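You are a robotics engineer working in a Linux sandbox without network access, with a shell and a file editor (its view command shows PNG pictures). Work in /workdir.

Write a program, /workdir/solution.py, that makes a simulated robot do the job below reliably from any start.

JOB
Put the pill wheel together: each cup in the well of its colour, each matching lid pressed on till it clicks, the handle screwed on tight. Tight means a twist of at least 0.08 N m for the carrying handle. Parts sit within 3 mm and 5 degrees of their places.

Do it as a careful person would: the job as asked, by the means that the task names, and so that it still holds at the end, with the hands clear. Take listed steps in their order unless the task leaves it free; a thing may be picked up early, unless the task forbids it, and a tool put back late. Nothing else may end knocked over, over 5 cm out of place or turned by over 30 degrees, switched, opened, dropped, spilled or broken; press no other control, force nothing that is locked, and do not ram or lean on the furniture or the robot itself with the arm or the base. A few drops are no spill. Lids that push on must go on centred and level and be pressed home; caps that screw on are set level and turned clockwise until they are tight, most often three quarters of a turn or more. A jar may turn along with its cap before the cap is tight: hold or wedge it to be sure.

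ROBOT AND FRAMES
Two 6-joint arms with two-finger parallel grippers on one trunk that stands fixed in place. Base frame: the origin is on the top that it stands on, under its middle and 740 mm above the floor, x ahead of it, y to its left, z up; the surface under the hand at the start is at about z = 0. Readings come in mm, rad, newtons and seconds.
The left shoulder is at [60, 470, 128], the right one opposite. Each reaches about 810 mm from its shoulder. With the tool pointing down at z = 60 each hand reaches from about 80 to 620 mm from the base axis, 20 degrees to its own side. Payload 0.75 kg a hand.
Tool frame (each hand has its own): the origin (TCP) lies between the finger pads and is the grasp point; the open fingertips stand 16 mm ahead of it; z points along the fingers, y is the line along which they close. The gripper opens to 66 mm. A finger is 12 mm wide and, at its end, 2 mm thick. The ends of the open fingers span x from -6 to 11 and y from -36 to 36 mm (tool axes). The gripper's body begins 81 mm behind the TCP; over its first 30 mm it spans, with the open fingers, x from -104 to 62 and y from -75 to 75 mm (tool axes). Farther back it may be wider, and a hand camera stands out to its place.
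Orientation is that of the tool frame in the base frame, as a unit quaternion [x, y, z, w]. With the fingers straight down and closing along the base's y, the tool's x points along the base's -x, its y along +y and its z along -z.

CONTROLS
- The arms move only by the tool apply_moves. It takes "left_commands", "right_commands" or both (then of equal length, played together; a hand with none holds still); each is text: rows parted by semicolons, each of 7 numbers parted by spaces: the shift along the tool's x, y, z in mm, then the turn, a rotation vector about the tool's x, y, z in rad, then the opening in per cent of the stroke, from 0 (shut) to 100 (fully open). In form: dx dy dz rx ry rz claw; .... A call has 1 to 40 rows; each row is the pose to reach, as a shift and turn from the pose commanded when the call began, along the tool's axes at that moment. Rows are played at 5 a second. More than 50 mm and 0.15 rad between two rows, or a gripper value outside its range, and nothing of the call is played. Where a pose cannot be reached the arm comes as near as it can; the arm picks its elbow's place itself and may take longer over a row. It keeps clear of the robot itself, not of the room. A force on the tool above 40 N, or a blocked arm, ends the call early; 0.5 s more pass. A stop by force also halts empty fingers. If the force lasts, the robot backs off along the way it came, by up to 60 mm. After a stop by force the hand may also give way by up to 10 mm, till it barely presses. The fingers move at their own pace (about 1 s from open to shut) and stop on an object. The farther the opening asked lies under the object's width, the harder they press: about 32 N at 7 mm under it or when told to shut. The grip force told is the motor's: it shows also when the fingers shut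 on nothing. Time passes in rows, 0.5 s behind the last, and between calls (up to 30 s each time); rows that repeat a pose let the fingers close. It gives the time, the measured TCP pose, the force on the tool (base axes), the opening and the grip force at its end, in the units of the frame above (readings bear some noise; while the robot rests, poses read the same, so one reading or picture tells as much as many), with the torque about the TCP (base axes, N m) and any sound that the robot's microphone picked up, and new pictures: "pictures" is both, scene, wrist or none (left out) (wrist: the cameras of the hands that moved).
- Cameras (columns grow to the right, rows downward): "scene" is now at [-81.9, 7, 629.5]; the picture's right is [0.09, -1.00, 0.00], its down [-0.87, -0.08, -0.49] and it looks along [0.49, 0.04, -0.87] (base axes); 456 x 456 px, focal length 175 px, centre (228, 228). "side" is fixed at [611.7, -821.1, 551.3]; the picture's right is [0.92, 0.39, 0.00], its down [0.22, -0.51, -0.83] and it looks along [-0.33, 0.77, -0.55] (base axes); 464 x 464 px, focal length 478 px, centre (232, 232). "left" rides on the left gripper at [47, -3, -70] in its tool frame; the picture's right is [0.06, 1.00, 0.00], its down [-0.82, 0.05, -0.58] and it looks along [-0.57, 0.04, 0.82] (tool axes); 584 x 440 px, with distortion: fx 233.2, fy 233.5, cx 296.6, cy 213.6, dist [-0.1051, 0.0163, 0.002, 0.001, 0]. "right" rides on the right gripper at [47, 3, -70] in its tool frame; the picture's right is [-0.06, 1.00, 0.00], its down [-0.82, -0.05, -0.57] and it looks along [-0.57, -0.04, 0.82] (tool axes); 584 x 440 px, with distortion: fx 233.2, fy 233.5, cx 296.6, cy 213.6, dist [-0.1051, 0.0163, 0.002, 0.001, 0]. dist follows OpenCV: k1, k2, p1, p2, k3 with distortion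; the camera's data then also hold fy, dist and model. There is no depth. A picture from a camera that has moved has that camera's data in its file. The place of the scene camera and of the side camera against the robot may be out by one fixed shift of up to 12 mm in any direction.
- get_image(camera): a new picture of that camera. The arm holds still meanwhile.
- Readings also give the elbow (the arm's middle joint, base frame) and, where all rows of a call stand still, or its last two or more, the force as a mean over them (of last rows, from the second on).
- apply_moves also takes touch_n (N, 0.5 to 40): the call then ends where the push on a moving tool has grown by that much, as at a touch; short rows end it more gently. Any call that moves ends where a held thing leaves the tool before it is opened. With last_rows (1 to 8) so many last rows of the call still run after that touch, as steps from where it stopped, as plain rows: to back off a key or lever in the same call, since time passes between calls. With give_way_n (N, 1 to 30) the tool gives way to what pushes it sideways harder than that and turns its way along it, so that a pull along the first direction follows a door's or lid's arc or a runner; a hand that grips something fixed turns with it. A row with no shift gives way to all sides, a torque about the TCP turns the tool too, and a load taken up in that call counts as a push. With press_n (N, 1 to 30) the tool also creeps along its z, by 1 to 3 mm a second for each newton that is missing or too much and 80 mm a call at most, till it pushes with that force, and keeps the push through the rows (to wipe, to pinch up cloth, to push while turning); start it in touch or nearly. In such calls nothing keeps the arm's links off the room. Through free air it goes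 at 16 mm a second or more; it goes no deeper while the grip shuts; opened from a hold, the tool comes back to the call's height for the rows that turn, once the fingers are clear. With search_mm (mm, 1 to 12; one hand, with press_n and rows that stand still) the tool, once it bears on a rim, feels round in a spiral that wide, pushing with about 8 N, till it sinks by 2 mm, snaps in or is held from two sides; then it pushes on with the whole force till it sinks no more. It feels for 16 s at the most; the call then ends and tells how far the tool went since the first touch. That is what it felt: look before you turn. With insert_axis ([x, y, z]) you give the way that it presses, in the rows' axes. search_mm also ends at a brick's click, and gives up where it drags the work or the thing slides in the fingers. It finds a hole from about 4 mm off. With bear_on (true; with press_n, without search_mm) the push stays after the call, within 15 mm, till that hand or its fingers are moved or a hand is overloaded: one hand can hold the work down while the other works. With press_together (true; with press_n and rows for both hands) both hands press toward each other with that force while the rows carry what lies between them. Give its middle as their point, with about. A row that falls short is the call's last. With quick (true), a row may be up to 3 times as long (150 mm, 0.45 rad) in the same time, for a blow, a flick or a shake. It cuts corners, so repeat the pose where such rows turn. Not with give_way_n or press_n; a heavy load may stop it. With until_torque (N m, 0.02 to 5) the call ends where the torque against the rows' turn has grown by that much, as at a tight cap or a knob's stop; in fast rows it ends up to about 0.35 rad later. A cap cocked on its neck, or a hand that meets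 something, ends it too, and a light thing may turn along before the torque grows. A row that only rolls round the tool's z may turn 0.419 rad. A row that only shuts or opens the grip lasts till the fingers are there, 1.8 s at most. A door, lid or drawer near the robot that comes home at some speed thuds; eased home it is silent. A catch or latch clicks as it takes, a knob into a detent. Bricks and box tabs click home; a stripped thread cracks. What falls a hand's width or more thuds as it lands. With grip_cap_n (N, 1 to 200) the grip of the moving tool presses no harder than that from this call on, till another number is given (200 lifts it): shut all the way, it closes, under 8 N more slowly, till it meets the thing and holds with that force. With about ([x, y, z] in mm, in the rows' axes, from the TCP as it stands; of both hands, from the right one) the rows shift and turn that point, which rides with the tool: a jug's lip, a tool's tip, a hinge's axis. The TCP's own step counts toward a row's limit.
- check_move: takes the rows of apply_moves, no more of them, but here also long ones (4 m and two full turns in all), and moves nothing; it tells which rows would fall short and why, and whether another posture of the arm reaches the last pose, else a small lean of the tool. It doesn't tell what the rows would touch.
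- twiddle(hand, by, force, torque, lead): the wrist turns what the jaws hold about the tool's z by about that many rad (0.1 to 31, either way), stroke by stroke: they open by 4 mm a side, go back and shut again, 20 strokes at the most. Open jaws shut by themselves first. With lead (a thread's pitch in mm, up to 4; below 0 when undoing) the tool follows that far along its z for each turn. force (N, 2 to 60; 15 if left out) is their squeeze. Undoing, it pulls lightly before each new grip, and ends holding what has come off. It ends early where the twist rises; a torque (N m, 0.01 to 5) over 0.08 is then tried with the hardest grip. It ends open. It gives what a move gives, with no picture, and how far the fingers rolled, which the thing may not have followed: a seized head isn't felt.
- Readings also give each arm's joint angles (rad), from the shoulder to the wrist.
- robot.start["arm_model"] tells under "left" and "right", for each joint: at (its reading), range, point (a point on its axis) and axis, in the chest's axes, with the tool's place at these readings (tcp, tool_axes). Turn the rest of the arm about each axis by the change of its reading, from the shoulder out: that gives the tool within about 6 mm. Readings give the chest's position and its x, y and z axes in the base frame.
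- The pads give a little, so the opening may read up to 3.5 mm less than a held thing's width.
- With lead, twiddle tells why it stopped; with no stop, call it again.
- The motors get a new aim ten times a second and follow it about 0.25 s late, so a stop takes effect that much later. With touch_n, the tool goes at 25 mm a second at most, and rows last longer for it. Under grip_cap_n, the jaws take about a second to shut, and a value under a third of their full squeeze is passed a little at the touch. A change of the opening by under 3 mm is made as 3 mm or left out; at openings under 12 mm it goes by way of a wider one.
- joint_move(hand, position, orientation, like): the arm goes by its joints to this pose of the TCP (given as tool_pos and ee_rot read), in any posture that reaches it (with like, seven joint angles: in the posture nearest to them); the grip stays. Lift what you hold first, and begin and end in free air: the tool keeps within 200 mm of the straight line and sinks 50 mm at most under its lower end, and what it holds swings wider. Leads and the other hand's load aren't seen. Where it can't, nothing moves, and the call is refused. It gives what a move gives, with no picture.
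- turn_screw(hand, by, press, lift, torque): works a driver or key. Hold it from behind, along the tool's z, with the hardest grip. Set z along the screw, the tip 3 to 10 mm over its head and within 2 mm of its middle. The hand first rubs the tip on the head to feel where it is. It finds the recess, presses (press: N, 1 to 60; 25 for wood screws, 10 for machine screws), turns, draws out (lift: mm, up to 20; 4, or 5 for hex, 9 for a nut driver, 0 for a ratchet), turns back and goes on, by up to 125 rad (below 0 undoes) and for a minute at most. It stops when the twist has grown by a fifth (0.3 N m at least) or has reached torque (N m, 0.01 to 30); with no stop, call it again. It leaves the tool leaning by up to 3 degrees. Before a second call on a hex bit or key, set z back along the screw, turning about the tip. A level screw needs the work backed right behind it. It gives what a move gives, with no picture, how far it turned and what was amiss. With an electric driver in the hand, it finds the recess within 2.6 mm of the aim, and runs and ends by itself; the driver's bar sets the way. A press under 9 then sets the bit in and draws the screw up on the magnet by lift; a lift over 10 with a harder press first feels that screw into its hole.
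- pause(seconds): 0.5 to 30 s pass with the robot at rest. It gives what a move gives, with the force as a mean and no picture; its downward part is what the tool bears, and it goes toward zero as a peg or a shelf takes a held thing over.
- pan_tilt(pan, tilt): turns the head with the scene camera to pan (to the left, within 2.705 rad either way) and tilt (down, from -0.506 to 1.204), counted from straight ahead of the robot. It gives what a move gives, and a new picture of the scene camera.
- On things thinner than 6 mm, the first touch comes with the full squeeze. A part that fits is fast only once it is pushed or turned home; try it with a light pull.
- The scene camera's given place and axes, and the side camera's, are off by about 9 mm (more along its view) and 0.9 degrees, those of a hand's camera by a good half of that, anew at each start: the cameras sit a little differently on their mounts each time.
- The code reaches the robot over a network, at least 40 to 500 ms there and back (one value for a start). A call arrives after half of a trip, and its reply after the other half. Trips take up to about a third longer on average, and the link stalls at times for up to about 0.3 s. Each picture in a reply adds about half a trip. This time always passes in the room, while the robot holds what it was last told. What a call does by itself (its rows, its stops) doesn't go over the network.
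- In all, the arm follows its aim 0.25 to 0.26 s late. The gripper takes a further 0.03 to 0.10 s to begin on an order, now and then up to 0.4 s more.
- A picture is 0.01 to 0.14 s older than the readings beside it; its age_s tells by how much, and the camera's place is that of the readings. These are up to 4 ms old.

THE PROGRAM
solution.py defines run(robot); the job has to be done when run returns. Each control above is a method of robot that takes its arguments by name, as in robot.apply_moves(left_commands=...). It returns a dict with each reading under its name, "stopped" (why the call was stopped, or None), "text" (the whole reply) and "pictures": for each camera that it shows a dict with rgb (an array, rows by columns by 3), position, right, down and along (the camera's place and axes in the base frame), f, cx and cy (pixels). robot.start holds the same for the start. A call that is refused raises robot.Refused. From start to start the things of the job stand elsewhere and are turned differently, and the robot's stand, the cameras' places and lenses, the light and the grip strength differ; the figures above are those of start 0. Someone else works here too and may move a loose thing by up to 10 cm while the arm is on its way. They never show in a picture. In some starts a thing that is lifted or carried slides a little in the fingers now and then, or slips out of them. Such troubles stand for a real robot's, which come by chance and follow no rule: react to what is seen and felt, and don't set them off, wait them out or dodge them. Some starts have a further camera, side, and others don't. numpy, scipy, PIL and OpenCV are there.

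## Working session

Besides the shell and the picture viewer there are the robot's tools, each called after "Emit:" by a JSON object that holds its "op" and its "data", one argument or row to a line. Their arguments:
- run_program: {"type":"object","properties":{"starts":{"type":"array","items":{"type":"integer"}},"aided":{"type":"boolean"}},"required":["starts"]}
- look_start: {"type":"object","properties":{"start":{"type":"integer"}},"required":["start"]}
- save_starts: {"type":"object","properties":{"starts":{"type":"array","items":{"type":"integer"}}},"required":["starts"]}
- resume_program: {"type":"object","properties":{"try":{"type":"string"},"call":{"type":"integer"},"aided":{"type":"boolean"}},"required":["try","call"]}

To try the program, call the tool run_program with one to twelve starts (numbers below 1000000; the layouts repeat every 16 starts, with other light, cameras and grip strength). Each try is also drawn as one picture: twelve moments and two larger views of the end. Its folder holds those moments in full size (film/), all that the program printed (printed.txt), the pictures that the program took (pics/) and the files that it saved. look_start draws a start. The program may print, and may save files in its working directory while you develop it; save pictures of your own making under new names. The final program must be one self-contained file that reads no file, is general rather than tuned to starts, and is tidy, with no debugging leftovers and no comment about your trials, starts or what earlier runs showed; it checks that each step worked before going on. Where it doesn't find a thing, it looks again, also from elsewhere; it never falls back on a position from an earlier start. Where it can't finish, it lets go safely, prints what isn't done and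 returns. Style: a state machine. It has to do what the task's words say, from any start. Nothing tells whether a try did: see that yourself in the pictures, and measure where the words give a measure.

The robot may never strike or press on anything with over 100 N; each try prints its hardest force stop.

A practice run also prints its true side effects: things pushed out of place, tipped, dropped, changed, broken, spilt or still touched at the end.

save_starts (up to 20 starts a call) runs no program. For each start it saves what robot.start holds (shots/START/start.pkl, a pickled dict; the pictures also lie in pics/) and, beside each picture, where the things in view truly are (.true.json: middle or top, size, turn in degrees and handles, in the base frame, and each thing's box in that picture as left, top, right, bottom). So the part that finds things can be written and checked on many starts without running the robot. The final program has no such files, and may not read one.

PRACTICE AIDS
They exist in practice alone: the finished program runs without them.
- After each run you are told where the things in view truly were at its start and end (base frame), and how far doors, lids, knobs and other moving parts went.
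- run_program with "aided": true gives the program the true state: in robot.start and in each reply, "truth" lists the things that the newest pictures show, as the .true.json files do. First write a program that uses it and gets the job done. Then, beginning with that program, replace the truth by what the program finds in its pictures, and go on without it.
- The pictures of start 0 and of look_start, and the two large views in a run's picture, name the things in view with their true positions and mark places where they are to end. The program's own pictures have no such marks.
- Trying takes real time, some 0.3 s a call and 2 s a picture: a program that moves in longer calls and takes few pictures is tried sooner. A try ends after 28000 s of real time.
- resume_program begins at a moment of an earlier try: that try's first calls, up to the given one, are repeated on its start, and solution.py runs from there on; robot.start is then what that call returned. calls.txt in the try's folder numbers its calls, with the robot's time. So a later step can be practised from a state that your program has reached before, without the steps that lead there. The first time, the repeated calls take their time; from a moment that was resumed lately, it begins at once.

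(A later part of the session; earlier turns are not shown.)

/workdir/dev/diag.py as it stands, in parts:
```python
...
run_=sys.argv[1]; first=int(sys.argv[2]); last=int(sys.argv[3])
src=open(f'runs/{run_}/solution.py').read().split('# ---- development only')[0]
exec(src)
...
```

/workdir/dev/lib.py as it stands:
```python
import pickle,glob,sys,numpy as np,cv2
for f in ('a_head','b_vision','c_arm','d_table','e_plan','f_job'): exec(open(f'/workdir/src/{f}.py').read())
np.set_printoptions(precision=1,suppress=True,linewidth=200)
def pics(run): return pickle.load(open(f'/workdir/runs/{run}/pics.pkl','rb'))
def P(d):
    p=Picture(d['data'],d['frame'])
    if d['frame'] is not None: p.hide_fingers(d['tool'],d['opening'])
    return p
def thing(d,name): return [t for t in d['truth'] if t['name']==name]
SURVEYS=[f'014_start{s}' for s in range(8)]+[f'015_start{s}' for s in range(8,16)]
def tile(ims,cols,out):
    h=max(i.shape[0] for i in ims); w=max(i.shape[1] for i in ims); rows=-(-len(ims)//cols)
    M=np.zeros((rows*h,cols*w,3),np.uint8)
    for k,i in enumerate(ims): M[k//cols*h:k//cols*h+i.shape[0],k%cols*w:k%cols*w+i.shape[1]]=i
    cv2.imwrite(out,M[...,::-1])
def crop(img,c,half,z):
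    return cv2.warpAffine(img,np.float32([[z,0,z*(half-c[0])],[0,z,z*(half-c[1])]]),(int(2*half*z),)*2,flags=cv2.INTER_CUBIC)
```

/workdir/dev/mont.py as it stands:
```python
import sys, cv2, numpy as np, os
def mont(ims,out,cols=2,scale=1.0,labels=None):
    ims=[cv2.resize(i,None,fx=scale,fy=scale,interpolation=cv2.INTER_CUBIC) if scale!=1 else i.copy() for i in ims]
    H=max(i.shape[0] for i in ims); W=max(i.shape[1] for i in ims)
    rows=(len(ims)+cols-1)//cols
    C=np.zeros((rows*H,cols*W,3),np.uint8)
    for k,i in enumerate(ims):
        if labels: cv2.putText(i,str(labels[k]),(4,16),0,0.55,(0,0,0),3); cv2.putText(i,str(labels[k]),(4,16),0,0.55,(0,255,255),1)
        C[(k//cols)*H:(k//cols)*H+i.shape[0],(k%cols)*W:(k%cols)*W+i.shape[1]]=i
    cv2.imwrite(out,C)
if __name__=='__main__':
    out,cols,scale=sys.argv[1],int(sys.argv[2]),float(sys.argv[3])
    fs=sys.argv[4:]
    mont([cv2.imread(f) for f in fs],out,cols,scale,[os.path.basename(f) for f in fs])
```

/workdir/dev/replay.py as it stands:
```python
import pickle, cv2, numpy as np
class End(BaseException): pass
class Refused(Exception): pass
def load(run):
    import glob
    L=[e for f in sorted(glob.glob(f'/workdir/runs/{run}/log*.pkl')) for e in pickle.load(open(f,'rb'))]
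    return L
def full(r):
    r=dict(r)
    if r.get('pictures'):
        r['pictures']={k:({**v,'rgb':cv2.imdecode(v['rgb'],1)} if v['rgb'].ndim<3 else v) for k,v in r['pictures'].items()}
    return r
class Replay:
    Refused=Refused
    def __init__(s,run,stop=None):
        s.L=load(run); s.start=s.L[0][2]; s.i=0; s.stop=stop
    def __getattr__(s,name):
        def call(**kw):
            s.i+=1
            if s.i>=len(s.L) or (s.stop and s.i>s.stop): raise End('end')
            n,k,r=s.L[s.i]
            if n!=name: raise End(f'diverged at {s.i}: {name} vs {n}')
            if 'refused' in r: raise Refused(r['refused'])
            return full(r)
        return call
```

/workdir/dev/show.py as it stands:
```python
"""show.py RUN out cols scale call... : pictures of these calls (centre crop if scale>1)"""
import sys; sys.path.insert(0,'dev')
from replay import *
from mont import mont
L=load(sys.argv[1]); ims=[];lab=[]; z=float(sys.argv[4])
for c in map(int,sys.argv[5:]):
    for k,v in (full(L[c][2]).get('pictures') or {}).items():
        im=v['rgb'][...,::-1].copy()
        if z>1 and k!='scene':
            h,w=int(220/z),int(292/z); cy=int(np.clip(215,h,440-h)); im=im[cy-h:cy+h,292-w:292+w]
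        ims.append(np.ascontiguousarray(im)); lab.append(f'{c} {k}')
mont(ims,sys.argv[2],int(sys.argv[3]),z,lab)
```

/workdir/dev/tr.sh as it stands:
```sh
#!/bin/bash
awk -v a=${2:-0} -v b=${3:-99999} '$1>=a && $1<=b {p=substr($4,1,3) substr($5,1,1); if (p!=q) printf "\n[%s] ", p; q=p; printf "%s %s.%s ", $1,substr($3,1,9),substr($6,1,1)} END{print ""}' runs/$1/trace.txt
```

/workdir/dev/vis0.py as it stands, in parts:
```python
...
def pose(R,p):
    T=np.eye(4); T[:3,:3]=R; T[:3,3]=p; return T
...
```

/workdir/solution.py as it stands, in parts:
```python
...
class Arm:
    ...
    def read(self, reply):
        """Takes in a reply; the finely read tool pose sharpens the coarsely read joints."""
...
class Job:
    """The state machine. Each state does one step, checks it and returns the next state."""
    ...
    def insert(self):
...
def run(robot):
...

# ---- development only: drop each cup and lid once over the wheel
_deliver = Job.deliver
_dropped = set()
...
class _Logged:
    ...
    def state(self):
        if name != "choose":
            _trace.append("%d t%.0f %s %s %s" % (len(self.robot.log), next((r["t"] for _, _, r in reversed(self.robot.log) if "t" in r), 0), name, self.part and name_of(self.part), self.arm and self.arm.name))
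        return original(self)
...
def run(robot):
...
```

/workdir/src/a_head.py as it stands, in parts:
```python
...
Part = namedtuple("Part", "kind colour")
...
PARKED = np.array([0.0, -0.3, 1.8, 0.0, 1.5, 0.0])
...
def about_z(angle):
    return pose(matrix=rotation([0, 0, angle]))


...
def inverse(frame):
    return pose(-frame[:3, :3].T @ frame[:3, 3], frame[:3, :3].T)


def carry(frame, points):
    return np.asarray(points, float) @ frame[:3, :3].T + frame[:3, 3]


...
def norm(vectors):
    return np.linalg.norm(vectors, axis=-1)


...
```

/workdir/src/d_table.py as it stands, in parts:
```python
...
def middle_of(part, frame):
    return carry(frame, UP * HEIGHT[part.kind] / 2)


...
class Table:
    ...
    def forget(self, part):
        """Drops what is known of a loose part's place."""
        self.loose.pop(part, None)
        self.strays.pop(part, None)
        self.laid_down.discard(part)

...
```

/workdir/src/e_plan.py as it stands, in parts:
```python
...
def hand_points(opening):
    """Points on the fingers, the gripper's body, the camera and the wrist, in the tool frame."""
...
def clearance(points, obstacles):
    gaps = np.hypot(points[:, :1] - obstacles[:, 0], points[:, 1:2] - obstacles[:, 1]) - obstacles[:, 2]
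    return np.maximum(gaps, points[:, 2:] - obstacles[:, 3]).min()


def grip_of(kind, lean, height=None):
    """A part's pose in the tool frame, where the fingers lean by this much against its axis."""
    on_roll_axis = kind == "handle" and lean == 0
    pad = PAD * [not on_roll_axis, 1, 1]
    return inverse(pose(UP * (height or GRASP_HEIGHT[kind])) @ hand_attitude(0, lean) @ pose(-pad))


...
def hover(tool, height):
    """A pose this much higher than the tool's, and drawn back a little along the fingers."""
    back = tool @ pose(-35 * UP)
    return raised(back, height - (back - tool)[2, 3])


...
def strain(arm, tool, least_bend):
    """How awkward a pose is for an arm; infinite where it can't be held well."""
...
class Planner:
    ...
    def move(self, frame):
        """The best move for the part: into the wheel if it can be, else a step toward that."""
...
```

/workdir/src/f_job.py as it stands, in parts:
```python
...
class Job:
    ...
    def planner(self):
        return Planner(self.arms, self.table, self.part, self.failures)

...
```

Emit:
{"op": "run_program", "data": {
  "starts": [51,52,53,54],
  "aided": true
}}

```text
start 51: the program ran to its end; ended at 2988 s after 1128 calls; force stops 0; side effects: none; picture: runs/029_start51/film.png
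truly, at the start (base frame, mm): pill wheel middle [265.0, -43.0, 11.0], turned -38.0 degrees; pill cup middle [275.0, 214.0, 20.0], turned -18.0 degrees; pill cup middle [98.0, 246.0, 20.0], turned -159.0 degrees; pill cup middle [324.0, 317.0, 20.0], turned -129.0 degrees; pill cup middle [469.0, 173.0, 20.0], turned -36.0 degrees; pill cup middle [406.0, 339.0, 20.0], turned 52.0 degrees; pill cup middle [346.0, 190.0, 20.0], turned 66.0 degrees; pill cup middle [215.0, 387.0, 20.0], turned -147.0 degrees; pill cup lid middle [306.0, -343.0, 7.0], turned 133.0 degrees; pill cup lid middle [419.0, -333.0, 7.0], turned 103.0 degrees; pill cup lid middle [179.0, -276.0, 7.0], turned -77.0 degrees; pill cup lid middle [397.0, -408.0, 7.0], turned 68.0 degrees; pill cup lid middle [478.0, -198.0, 7.0], turned 95.0 degrees; pill cup lid middle [487.0, -284.0, 7.0], turned 15.0 degrees; pill cup lid middle [270.0, -253.0, 7.0], turned 108.0 degrees; carrying handle middle [379.0, -260.0, 16.0], turned -7.0 degrees
truly, at the end (base frame, mm): pill wheel middle [264.0, -42.0, 11.0], turned -37.0 degrees; pill cup middle [224.0, -94.0, 29.0], turned -123.0 degrees; pill cup middle [198.0, -44.0, 29.0], turned 99.0 degrees; pill cup middle [221.0, 9.0, 29.0], turned -23.0 degrees; pill cup middle [277.0, 23.0, 29.0], turned -14.0 degrees; pill cup middle [322.0, -11.0, 29.0], turned 151.0 degrees; pill cup middle [325.0, -69.0, 29.0], turned 180.0 degrees; pill cup middle [280.0, -105.0, 29.0], turned 115.0 degrees; pill cup lid middle [242.0, -11.0, 30.0], turned 60.0 degrees; pill cup lid middle [198.0, -44.0, 47.0], turned -160.0 degrees; pill cup lid middle [221.0, 9.0, 47.0], turned 107.0 degrees; pill cup lid middle [277.0, 23.0, 47.0], turned 93.0 degrees; pill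 cup lid middle [291.0, -54.0, 28.0], turned 59.0 degrees; pill cup lid middle [271.0, -20.0, 21.0], turned 2.0 degrees; pill cup lid middle [280.0, -105.0, 47.0], turned 4.0 degrees; carrying handle middle [349.0, -209.0, 40.0], turned -15.0 degrees
31 red cup stray z 32 tilt 71 true 71 err [-0. -1.  0.]
85 orange cup stray z 31 tilt 57 true 90 err [-1. -1.  4.]
327 teal cup stray z 26 tilt 87 true 90 err [ 2. -1. -1.]
382 blue cup stray z 26 tilt 89 true 90 err [ 2. -1. -1.]
453 purple cup stray z 34 tilt 60 true 59 err [-0. -2. -0.]
510 red lid stray z 31 tilt 59 true 59 err [ 1. -2.  1.]
530 orange lid stray z 28 tilt 22 true 161 err [-0. -3.  6.]
669 yellow lid stray z 59 tilt 4 true 8 err [ 1. -2.  2.]
764 teal lid stray z 29 tilt 47 true 131 err [ 1. -1.  1.]
786 blue lid stray z 27 tilt 31 true 150 err [ 2. -1. -1.]
806 purple lid stray z 19 tilt 19 true 0 err [1. 0. 3.]
Not done: red lid, teal lid, blue lid, handle
calls 1129 cpu 232 {'prepare': 1, 'calibrate': 1, 'survey': 28, 'approach': 76, 'check_ends': 48, 'grasp': 56, 'lift': 55, 'deliver': 33, 'recover': 14, 'back_off': 15, 'search_wheel': 11, 'carry_to_spot': 30, 'set_down': 30, 'insert': 19, 'release': 11, 'inspect': 3, 'postpone': 12, 'press': 3, 'put_aside': 8, 'finish': 1}

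start 52: the program ran to its end; ended at 4209 s after 1419 calls; force stops 0; side effects: wheel lid sat on the floor; picture: runs/029_start52/film.png
truly, at the start (base frame, mm): pill wheel middle [257.0, -35.0, 11.0], turned -95.0 degrees; pill cup middle [279.0, 291.0, 20.0], turned -116.0 degrees; pill cup middle [493.0, 199.0, 20.0], turned 176.0 degrees; pill cup middle [418.0, 9.0, 20.0], turned 107.0 degrees; pill cup middle [116.0, 256.0, 20.0], turned 7.0 degrees; pill cup middle [236.0, 193.0, 20.0], turned 151.0 degrees; pill cup middle [200.0, 119.0, 20.0], turned -107.0 degrees; pill cup middle [362.0, 125.0, 20.0], turned 27.0 degrees; pill cup lid middle [222.0, -233.0, 7.0], turned 154.0 degrees; pill cup lid middle [54.0, -176.0, 7.0], turned -172.0 degrees; pill cup lid middle [308.0, -258.0, 7.0], turned -68.0 degrees; pill cup lid middle [240.0, -433.0, 7.0], turned 47.0 degrees; pill cup lid middle [423.0, -93.0, 7.0], turned 167.0 degrees; pill cup lid middle [450.0, -321.0, 7.0], turned -36.0 degrees; pill cup lid middle [237.0, -346.0, 7.0], turned 170.0 degrees; carrying handle middle [430.0, -238.0, 16.0], turned 166.0 degrees
truly, at the end (base frame, mm): pill wheel middle [256.0, -36.0, 11.0], turned -95.0 degrees; pill cup middle [190.0, -29.0, 29.0], turned 175.0 degrees; pill cup middle [277.0, 27.0, 29.0], turned 86.0 degrees; pill cup middle [317.0, -12.0, 29.0], turned -96.0 degrees; pill cup middle [313.0, -70.0, 29.0], turned 89.0 degrees; pill cup middle [265.0, -101.0, 29.0], turned 61.0 degrees; pill cup middle [211.0, -84.0, 29.0], turned 88.0 degrees; pill cup lid middle [190.0, -29.0, 47.0], turned 73.0 degrees; pill cup lid middle [220.0, 19.0, 47.0], turned -18.0 degrees; pill cup lid middle [277.0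, 27.0, 47.0], turned -92.0 degrees; pill cup lid middle [317.0, -12.0, 47.0], turned 44.0 degrees; pill cup lid middle [313.0, -70.0, 47.0], turned -48.0 degrees; pill cup lid middle [265.0, -101.0, 47.0], turned -145.0 degrees; pill cup lid middle [1373.0, -978.0, -733.0], turned 165.0 degrees; carrying handle middle [256.0, -36.0, 49.0], turned -89.0 degrees; calcium bottle middle [670.0, -520.0, 43.0], turned -78.0 degrees
Interrupted in deliver: stopped in row 6 (left hand): the held thing left the tool; the commanded pose is now the measured one
169 yellow cup stray z 30 tilt 91 true 90 err [ 3. -2.  3.]
241 green cup stray z 27 tilt 91 true 90 err [ 3. -1. -0.]
315 teal cup stray z 38 tilt 91 true 90 err [ 4. -1. -1.]
879 green lid stray z 32 tilt 90 true 90 err [3. 0. 2.]
1018 teal lid stray z 11 tilt 2 true 180 err [1. 1. 4.]
1106 blue lid stray z 21 tilt 11 true 158 err [ 4.  1. -1.]
1234 purple lid no stray
1254 purple lid no stray
1274 purple lid no stray
1294 purple lid no stray
Not done: purple lid
calls 1420 cpu 259 {'prepare': 1, 'calibrate': 1, 'survey': 22, 'approach': 79, 'check_ends': 67, 'grasp': 70, 'back_off': 17, 'lift': 67, 'deliver': 28, 'recover': 14, 'carry_to_spot': 48, 'set_down': 39, 'insert': 14, 'release': 13, 'search_wheel': 10, 'inspect': 3, 'put_aside': 9, 'press': 6, 'search_table': 4, 'postpone': 4, 'start_thread': 1, 'screw': 4, 'next_stroke': 3, 'regrip': 3, 'tighten': 1, 'leave_handle': 1, 'finish': 1}

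start 53: the program ran to its end; ended at 3604 s after 1194 calls; force stops 0; side effects: none; picture: runs/029_start53/film.png
truly, at the start (base frame, mm): pill wheel middle [254.0, 91.0, 11.0], turned -91.0 degrees; pill cup middle [356.0, 549.0, 20.0], turned -135.0 degrees; pill cup middle [454.0, 271.0, 20.0], turned -118.0 degrees; pill cup middle [272.0, 392.0, 20.0], turned 116.0 degrees; pill cup middle [386.0, 277.0, 20.0], turned -62.0 degrees; pill cup middle [219.0, 273.0, 20.0], turned 76.0 degrees; pill cup middle [218.0, 565.0, 20.0], turned 0.0 degrees; pill cup middle [393.0, 374.0, 20.0], turned 65.0 degrees; pill cup lid middle [192.0, -115.0, 7.0], turned -176.0 degrees; pill cup lid middle [344.0, -228.0, 7.0], turned 45.0 degrees; pill cup lid middle [168.0, -210.0, 7.0], turned 93.0 degrees; pill cup lid middle [319.0, -113.0, 7.0], turned 21.0 degrees; pill cup lid middle [266.0, -313.0, 7.0], turned 1.0 degrees; pill cup lid middle [388.0, -73.0, 7.0], turned -96.0 degrees; pill cup lid middle [489.0, -136.0, 7.0], turned 127.0 degrees; carrying handle middle [68.0, -234.0, 16.0], turned -66.0 degrees
truly, at the end (base frame, mm): pill wheel middle [254.0, 93.0, 11.0], turned -92.0 degrees; pill cup middle [189.0, 94.0, 29.0], turned 115.0 degrees; pill cup middle [215.0, 146.0, 29.0], turned 141.0 degrees; pill cup middle [271.0, 157.0, 29.0], turned -102.0 degrees; pill cup middle [315.0, 120.0, 29.0], turned 1.0 degrees; pill cup middle [312.0, 62.0, 29.0], turned 15.0 degrees; pill cup middle [268.0, 29.0, 29.0], turned 47.0 degrees; pill cup middle [212.0, 42.0, 29.0], turned -123.0 degrees; pill cup lid middle [189.0, 94.0, 47.0], turned 141.0 degrees; pill cup lid middle [215.0, 146.0, 47.0], turned 107.0 degrees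; pill cup lid middle [271.0, 157.0, 47.0], turned -163.0 degrees; pill cup lid middle [315.0, 120.0, 47.0], turned -129.0 degrees; pill cup lid middle [312.0, 62.0, 47.0], turned 82.0 degrees; pill cup lid middle [268.0, 29.0, 47.0], turned -21.0 degrees; pill cup lid middle [212.0, 42.0, 47.0], turned -174.0 degrees; carrying handle middle [254.0, 93.0, 49.0], turned 156.0 degrees
31 red cup stray z 26 tilt 89 true 90 err [-0.  3. -1.]
107 orange cup stray z 35 tilt 63 true 62 err [-2.  3.  1.]
312 teal cup stray z 69 tilt 2 true 0 err [-3.  3. -0.]
364 blue cup stray z 26 tilt 90 true 90 err [-2.  4. -1.]
517 red lid stray z 25 tilt 18 true 161 err [-3.  3.  3.]
698 yellow lid stray z 17 tilt 23 true 160 err [-3.  4.  4.]
855 teal lid stray z 58 tilt 11 true 0 err [-3.  4. -2.]
1032 purple lid stray z 14 tilt 19 true 164 err [-1.  3.  2.]
The pill wheel is put together.
calls 1195 cpu 235 {'prepare': 1, 'calibrate': 1, 'survey': 20, 'approach': 77, 'check_ends': 60, 'grasp': 59, 'lift': 59, 'deliver': 29, 'recover': 14, 'back_off': 14, 'search_wheel': 8, 'carry_to_spot': 30, 'set_down': 30, 'insert': 15, 'release': 14, 'inspect': 3, 'press': 7, 'start_thread': 1, 'screw': 5, 'tighten': 2, 'next_stroke': 3, 'regrip': 3, 'leave_handle': 1, 'finish': 1}

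start 54: the program ran to its end; ended at 3051 s after 1127 calls; force stops 0; side effects: none; picture: runs/029_start54/film.png
truly, at the start (base frame, mm): pill wheel middle [266.0, 94.0, 11.0], turned 174.0 degrees; pill cup middle [426.0, 146.0, 20.0], turned 108.0 degrees; pill cup middle [198.0, 552.0, 20.0], turned -21.0 degrees; pill cup middle [351.0, 314.0, 20.0], turned 161.0 degrees; pill cup middle [104.0, 232.0, 20.0], turned -25.0 degrees; pill cup middle [545.0, 350.0, 20.0], turned -88.0 degrees; pill cup middle [423.0, 249.0, 20.0], turned 44.0 degrees; pill cup middle [174.0, 372.0, 20.0], turned -134.0 degrees; pill cup lid middle [249.0, -205.0, 7.0], turned 31.0 degrees; pill cup lid middle [132.0, -233.0, 7.0], turned 112.0 degrees; pill cup lid middle [339.0, -276.0, 7.0], turned 61.0 degrees; pill cup lid middle [456.0, -42.0, 7.0], turned 12.0 degrees; pill cup lid middle [370.0, -142.0, 7.0], turned -76.0 degrees; pill cup lid middle [460.0, 45.0, 7.0], turned 147.0 degrees; pill cup lid middle [239.0, -132.0, 7.0], turned -37.0 degrees; carrying handle middle [456.0, -173.0, 16.0], turned 94.0 degrees
truly, at the end (base frame, mm): pill wheel middle [183.0, 42.0, 11.0], turned 178.0 degrees; pill cup middle [185.0, 108.0, 29.0], turned -161.0 degrees; pill cup middle [237.0, 81.0, 29.0], turned 81.0 degrees; pill cup middle [246.0, 25.0, 29.0], turned 166.0 degrees; pill cup middle [209.0, -19.0, 29.0], turned -71.0 degrees; pill cup middle [152.0, -16.0, 29.0], turned -67.0 degrees; pill cup middle [118.0, 30.0, 29.0], turned -74.0 degrees; pill cup middle [132.0, 86.0, 29.0], turned 137.0 degrees; pill cup lid middle [185.0, 108.0, 47.0], turned -114.0 degrees; pill cup lid middle [237.0, 81.0, 47.0], turned 141.0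 degrees; pill cup lid middle [246.0, 25.0, 47.0], turned 160.0 degrees; pill cup lid middle [209.0, -19.0, 47.0], turned 23.0 degrees; pill cup lid middle [152.0, -16.0, 47.0], turned 20.0 degrees; pill cup lid middle [203.0, 49.0, 30.0], turned -59.0 degrees; pill cup lid middle [150.0, 56.0, 29.0], turned -139.0 degrees; carrying handle middle [183.0, 42.0, 49.0], turned 54.0 degrees
32 red cup stray z 27 tilt 91 true 90 err [ 2. -1.  0.]
103 orange cup stray z 36 tilt 54 true 60 err [-2. -2.  2.]
209 green cup stray z 34 tilt 47 true 46 err [-0.  1. -1.]
281 teal cup stray z 26 tilt 28 true 28 err [-0. -0. -0.]
334 blue cup stray z 31 tilt 61 true 118 err [-1.  1. -3.]
471 red lid stray z 19 tilt 2 true 180 err [-0. -0.  3.]
785 green lid stray z 38 tilt 82 true 96 err [-1.  2.  0.]
987 blue lid stray z 23 tilt 9 true 162 err [-2.  0.  1.]
1008 purple lid stray z 26 tilt 27 true 151 err [-1.  0.  2.]
Not done: blue lid, purple lid
calls 1128 cpu 210 {'prepare': 1, 'calibrate': 1, 'survey': 26, 'approach': 73, 'check_ends': 55, 'grasp': 56, 'lift': 54, 'deliver': 27, 'recover': 14, 'back_off': 16, 'search_wheel': 9, 'carry_to_spot': 31, 'set_down': 27, 'insert': 13, 'release': 12, 'inspect': 3, 'press': 5, 'put_aside': 4, 'postpone': 8, 'start_thread': 1, 'screw': 5, 'tighten': 2, 'next_stroke': 3, 'regrip': 3, 'leave_handle': 1, 'finish': 1}
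```

```bash
cd /workdir && cat > dev/grab.py <<'E'
"""grab.py RUN : replay, and save the job's knowledge at each stray that was found"""
import sys; sys.path.insert(0,'dev')
from replay import *
run_=sys.argv[1]
src=open(f'runs/{run_}/solution.py').read().split('# ---- development only\n')[0]
exec(src)
R=Replay(run_); OUT=[]; R.log=[]
_s=Job.search_wheel
def sw(j):
    st=_s(j); t=j.table; T=lambda d:{tuple(k):v for k,v in d.items()}
    if j.part in t.strays: OUT.append(dict(run=run_,call=R.i,part=tuple(j.part),loose=T(t.loose),strays=T(t.strays),fitted=[tuple(p) for p in t.fitted],sheets=t.sheets,state=j.tracker.state.copy()))
    return st
sw.__name__='search_wheel'; Job.search_wheel=sw
import io,contextlib
try:
    with contextlib.redirect_stdout(io.StringIO()): run(R)
except BaseException as e: print(repr(e))
pickle.dump(OUT,open(f'/workdir/dev/strays_{run_}.pkl','wb')); print(len(OUT))
E
(python3 dev/grab.py 029_start51; python3 dev/grab.py 029_start53) & (python3 dev/grab.py 029_start54;  python3 dev/grab.py 029_start52); wait; python3 dev/show.py 029_start51 /tmp/a1.png 3 1 507 761 783;  python3 dev/show.py 029_start54 /tmp/a2.png 3 1 984 985 1006; python3 -c "
import cv2,numpy as np
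cv2.imwrite('/tmp/a.png',np.vstack([cv2.imread('/tmp/a1.png')[:260],cv2.imread('/tmp/a2.png')[:260]]))"
```

```text
9
11
6
8Traceback (most recent call last):
  File "/workdir/dev/show.py", line 12, in <module>
    mont(ims,sys.argv[2],int(sys.argv[3]),z,lab)
    ~~~~^^^^^^^^^^^^^^^^^^^^^^^^^^^^^^^^^^^^^^^^
  File "/workdir/dev/mont.py", line 4, in mont
    H=max(i.shape[0] for i in ims); W=max(i.shape[1] for i in ims)
ValueError: max() iterable argument is empty
Traceback (most recent call last):
  File "<string>", line 3, in <module>
    cv2.imwrite('/tmp/a.png',np.vstack([cv2.imread('/tmp/a1.png')[:260],cv2.imread('/tmp/a2.png')[:260]]))
                             ~~~~~~~~~^^^^^^^^^^^^^^^^^^^^^^^^^^^^^^^^^^^^^^^^^^^^^^^^^^^^^^^^^^^^^^^^^^^
ValueError: all the input array dimensions except for the concatenation axis must match exactly, but along dimension 1, the array at index 0 has size 2052 and the array at index 1 has size 1752
```

View /tmp/a.png

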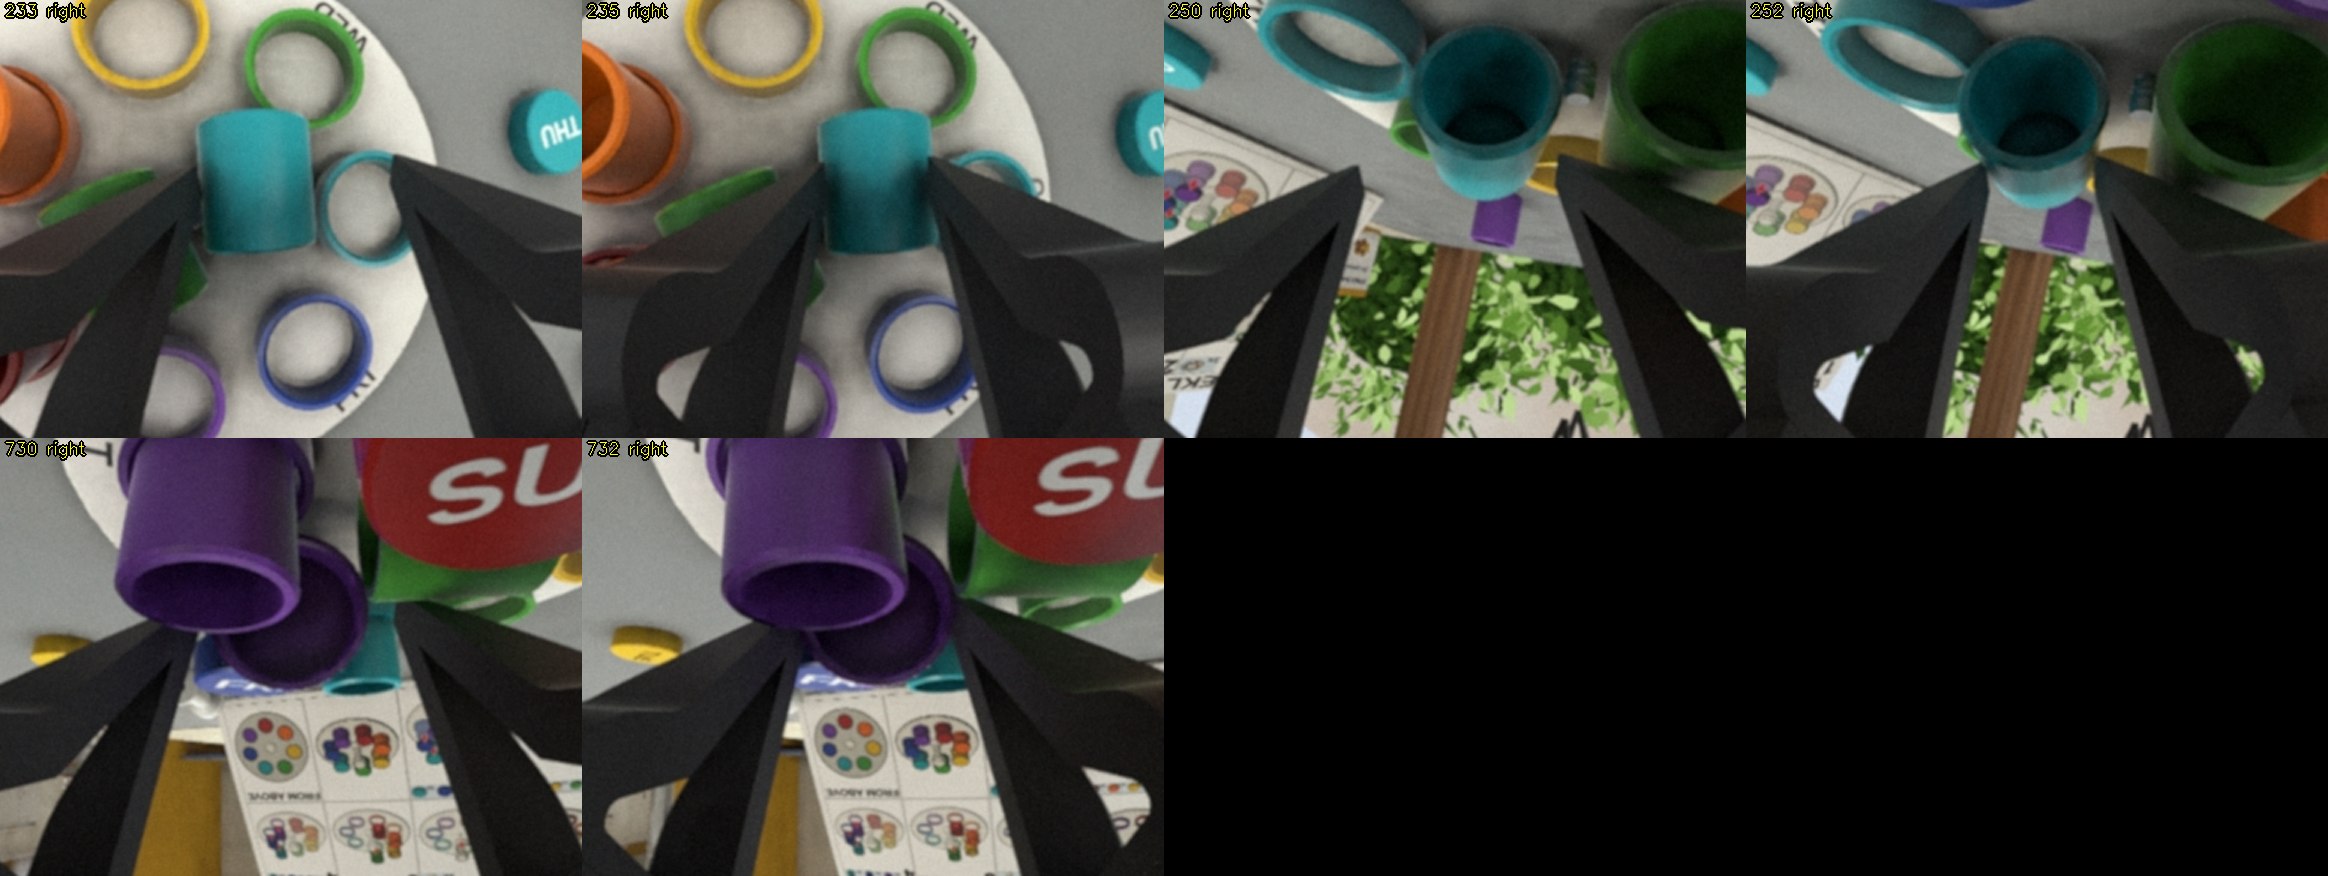

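```bash
cd /workdir && cat > dev/show.py <<'E'
"""show.py RUN out cols scale call... : the first pictures from these calls on (RUN:call for other runs; centre crop if scale>1)"""
import sys; sys.path.insert(0,'dev')
from replay import *
from mont import mont
LL={}; ims=[];lab=[]; z=float(sys.argv[4])
for a in sys.argv[5:]:
    r,c=a.split(':') if ':' in a else (sys.argv[1],a); c=int(c)
    if r not in LL: LL[r]=load(r)
    L=LL[r]
    while not L[c][2].get('pictures'): c+=1
    for k,v in (full(L[c][2]).get('pictures') or {}).items():
        im=v['rgb'][...,::-1].copy()
        if z>1 and k!='scene':
            h,w=int(180/z),int(240/z); cy=int(np.clip(150,h,440-h)); im=im[cy-h:cy+h,292-w:292+w]
        ims.append(np.ascontiguousarray(im)); lab.append(f'{c} {k}')
mont(ims,sys.argv[2],int(sys.argv[3]),z,lab)
E
python3 dev/show.py 029_start51 /tmp/a.png 3 1.5 508 762 784 029_start54:985 029_start54:987 029_start54:1006; bash dev/tr.sh 029_start51 500 530;  bash dev/tr.sh 029_start54 980 1050; bash dev/tr.sh 029_start52 1215 1240
```

```text
[redl] 501 recover.r 501 back_off.r 503 survey.r 505 search_wh.r 510 approach.r 511 postpone.r 511 survey.r 
[oral] 513 approach.r 514 check_end.r 514 grasp.r 518 lift.r 519 deliver.r 521 recover.r 521 back_off.r 523 survey.r 525 search_wh.r 530 approach.r 

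[blul] 980 survey.l 982 search_wh.l 987 approach.r 989 postpone.l 989 survey.l 
[purl] 991 approach.l 992 check_end.r 992 grasp.r 996 lift.r 997 deliver.r 999 recover.r 999 back_off.r 1001 survey.r 1003 search_wh.r 1008 approach.r 1010 postpone.l 1010 survey.l 
[blul] 1012 approach.l 1013 postpone.l 1013 survey.l 
[purl] 1015 approach.l 1016 postpone.l 1016 survey.l 
[blul] 1018 approach.l 1019 postpone.l 1019 survey.l 
[purl] 1021 approach.l 1022 postpone.l 1022 survey.l 
[blul] 1024 approach.l 1025 postpone.l 1025 survey.l 
[purl] 1027 approach.l 1028 postpone.l 1028 survey.l 
[hanl] 1030 inspect. 1032 approach. 
[hanr] 1034 grasp. 1038 lift. 1039 carry_to_. 1041 set_down. 1049 approach. 1050 grasp. 

[purl] 1216 approach.r 1218 check_end.r 1218 grasp.r 1222 lift.r 1223 deliver.r 1225 recover.r 1225 back_off.r 1227 survey.r 1229 search_wh.r 1234 search_ta.r 
```

View /tmp/a.png

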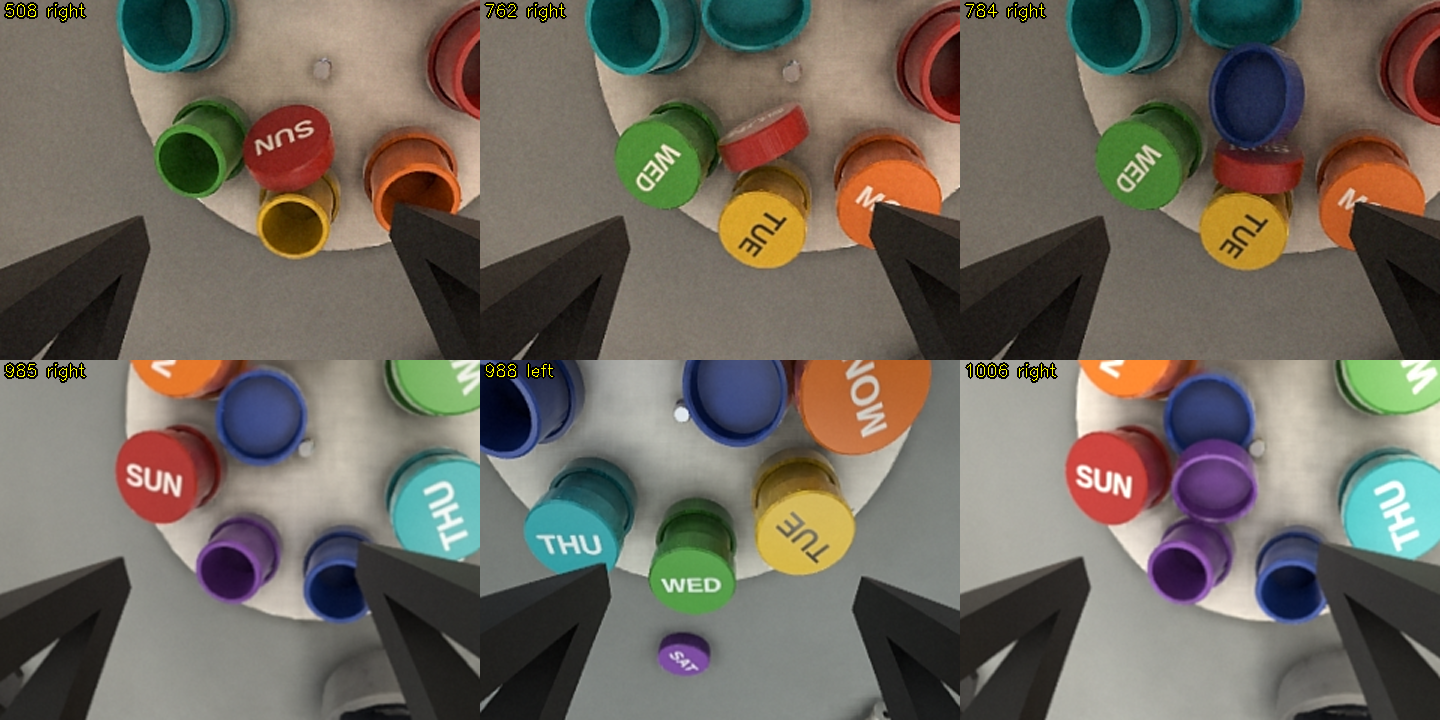

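```bash
cd /workdir && cat > dev/t12.py <<'E'
exec(open('dev/lib.py').read())
sys.path.insert(0,'dev'); from replay import *
R=Replay('018_start3')
def restore(d):
    job=Job(R); t=job.table; T=lambda x:{Part(*k):v for k,v in x.items()}
    t.loose,t.strays,t.fitted,t.sheets=T(d['loose']),T(d['strays']),{Part(*p) for p in d['fitted']},d['sheets']
    job.tracker.state[:]=d['state']; job.part=Part(*d['part'])
    for q in list(t.strays):
        if q!=job.part: t.forget(q)
    for a in job.arms: a.joints=PARKED.copy()
    return job
CASES=[d for f in sorted(glob.glob('dev/strays_*.pkl')) for d in pickle.load(open(f,'rb'))]
if __name__=='__main__':
  for d in CASES:
    job=restore(d); part=job.part; f=job.table.loose[part]; mid=middle_of(part,job.table.strays[part])
    if norm(mid[:2])>60 or part.kind!='lid': continue
    pl=job.planner(); m=pl.move(f); out=[]
    for margin,back in ((10,0),(5,0),(5,3)):
        hand=hand_points(42+margin); best=(-99,); best2=(-99,)
        for lean in np.arange(-1.6,2.2,0.15):
            for spin in np.arange(0,2*np.pi,0.13):
                tool=f@about_z(spin)@inverse(grip_of('lid',lean,6.5))@pose([0,0,-back])
                if tool[2,2]>-0.4: continue
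                g=clearance(carry(tool,hand),pl.obstacles)
                row=(round(g,1),round(lean,2),round(tool[2,1],2))
                if g>best[0]: best=row
                if g>best2[0] and any(strain(a,tool,0.66)<np.inf and strain(a,hover(tool,70),0.47)<np.inf for a in job.arms): best2=row
        out.append('%s %s'%(best[0],tuple(map(float,best2))))
    print(d['run'][-2:],d['call'],'r %.0f z %.0f tilt %.0f'%(norm(mid[:2]),mid[2],np.degrees(np.arccos(f[2,2]))),m and round(m.cost),' | '.join(out))
E
python3 dev/t12.py
```

```text
51 509 r 34 z 31 tilt 59 75 2.6 (2.6, 0.8, 0.52) | 3.6 (3.6, 0.8, 0.52) | 4.6 (4.6, -0.7, -0.59)
51 529 r 25 z 28 tilt 22 28 4.5 (4.5, 0.2, -0.33) | 5.8 (5.8, 0.2, -0.33) | 7.5 (7.5, 0.05, -0.33)
51 763 r 31 z 29 tilt 47 45 2.8 (2.8, -0.7, 0.45) | 3.8 (3.8, 0.8, -0.46) | 4.5 (4.5, -0.55, 0.45)
51 785 r 12 z 27 tilt 31 27 5.5 (5.5, 0.2, 0.26) | 6.3 (6.3, 0.2, 0.26) | 6.4 (6.4, 0.8, 0.26)
52 878 r 26 z 32 tilt 90 29 -0.2 (-0.2, 2.0, -0.64) | 1.1 (1.1, 2.0, -0.64) | 2.7 (2.7, 1.85, -0.64)
52 1105 r 15 z 21 tilt 11 23 2.0 (2.0, -0.1, 0.1) | 4.3 (4.3, -0.1, 0.1) | 4.7 (4.7, -0.1, 0.1)
53 516 r 18 z 25 tilt 18 21 3.9 (3.9, -0.55, 0.01) | 4.4 (4.4, -0.55, -0.15) | 5.5 (5.5, -0.55, 0.01)
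54 784 r 53 z 38 tilt 82 23 9.8 (9.8, 1.4, -0.53) | 8.4 (8.4, 1.4, -0.53) | 8.9 (8.9, -1.6, 0.51)
54 986 r 25 z 23 tilt 9 None -0.6 (-0.6, -0.55, -0.13) | -0.0 (-0.0, -0.55, -0.13) | 0.8 (0.8, -0.55, -0.12)
54 1007 r 25 z 26 tilt 27 None -2.0 (-2.0, -0.4, 0.45) | 0.0 (0.0, -0.85, 0.36) | 1.6 (1.6, -0.85, 0.36)
```

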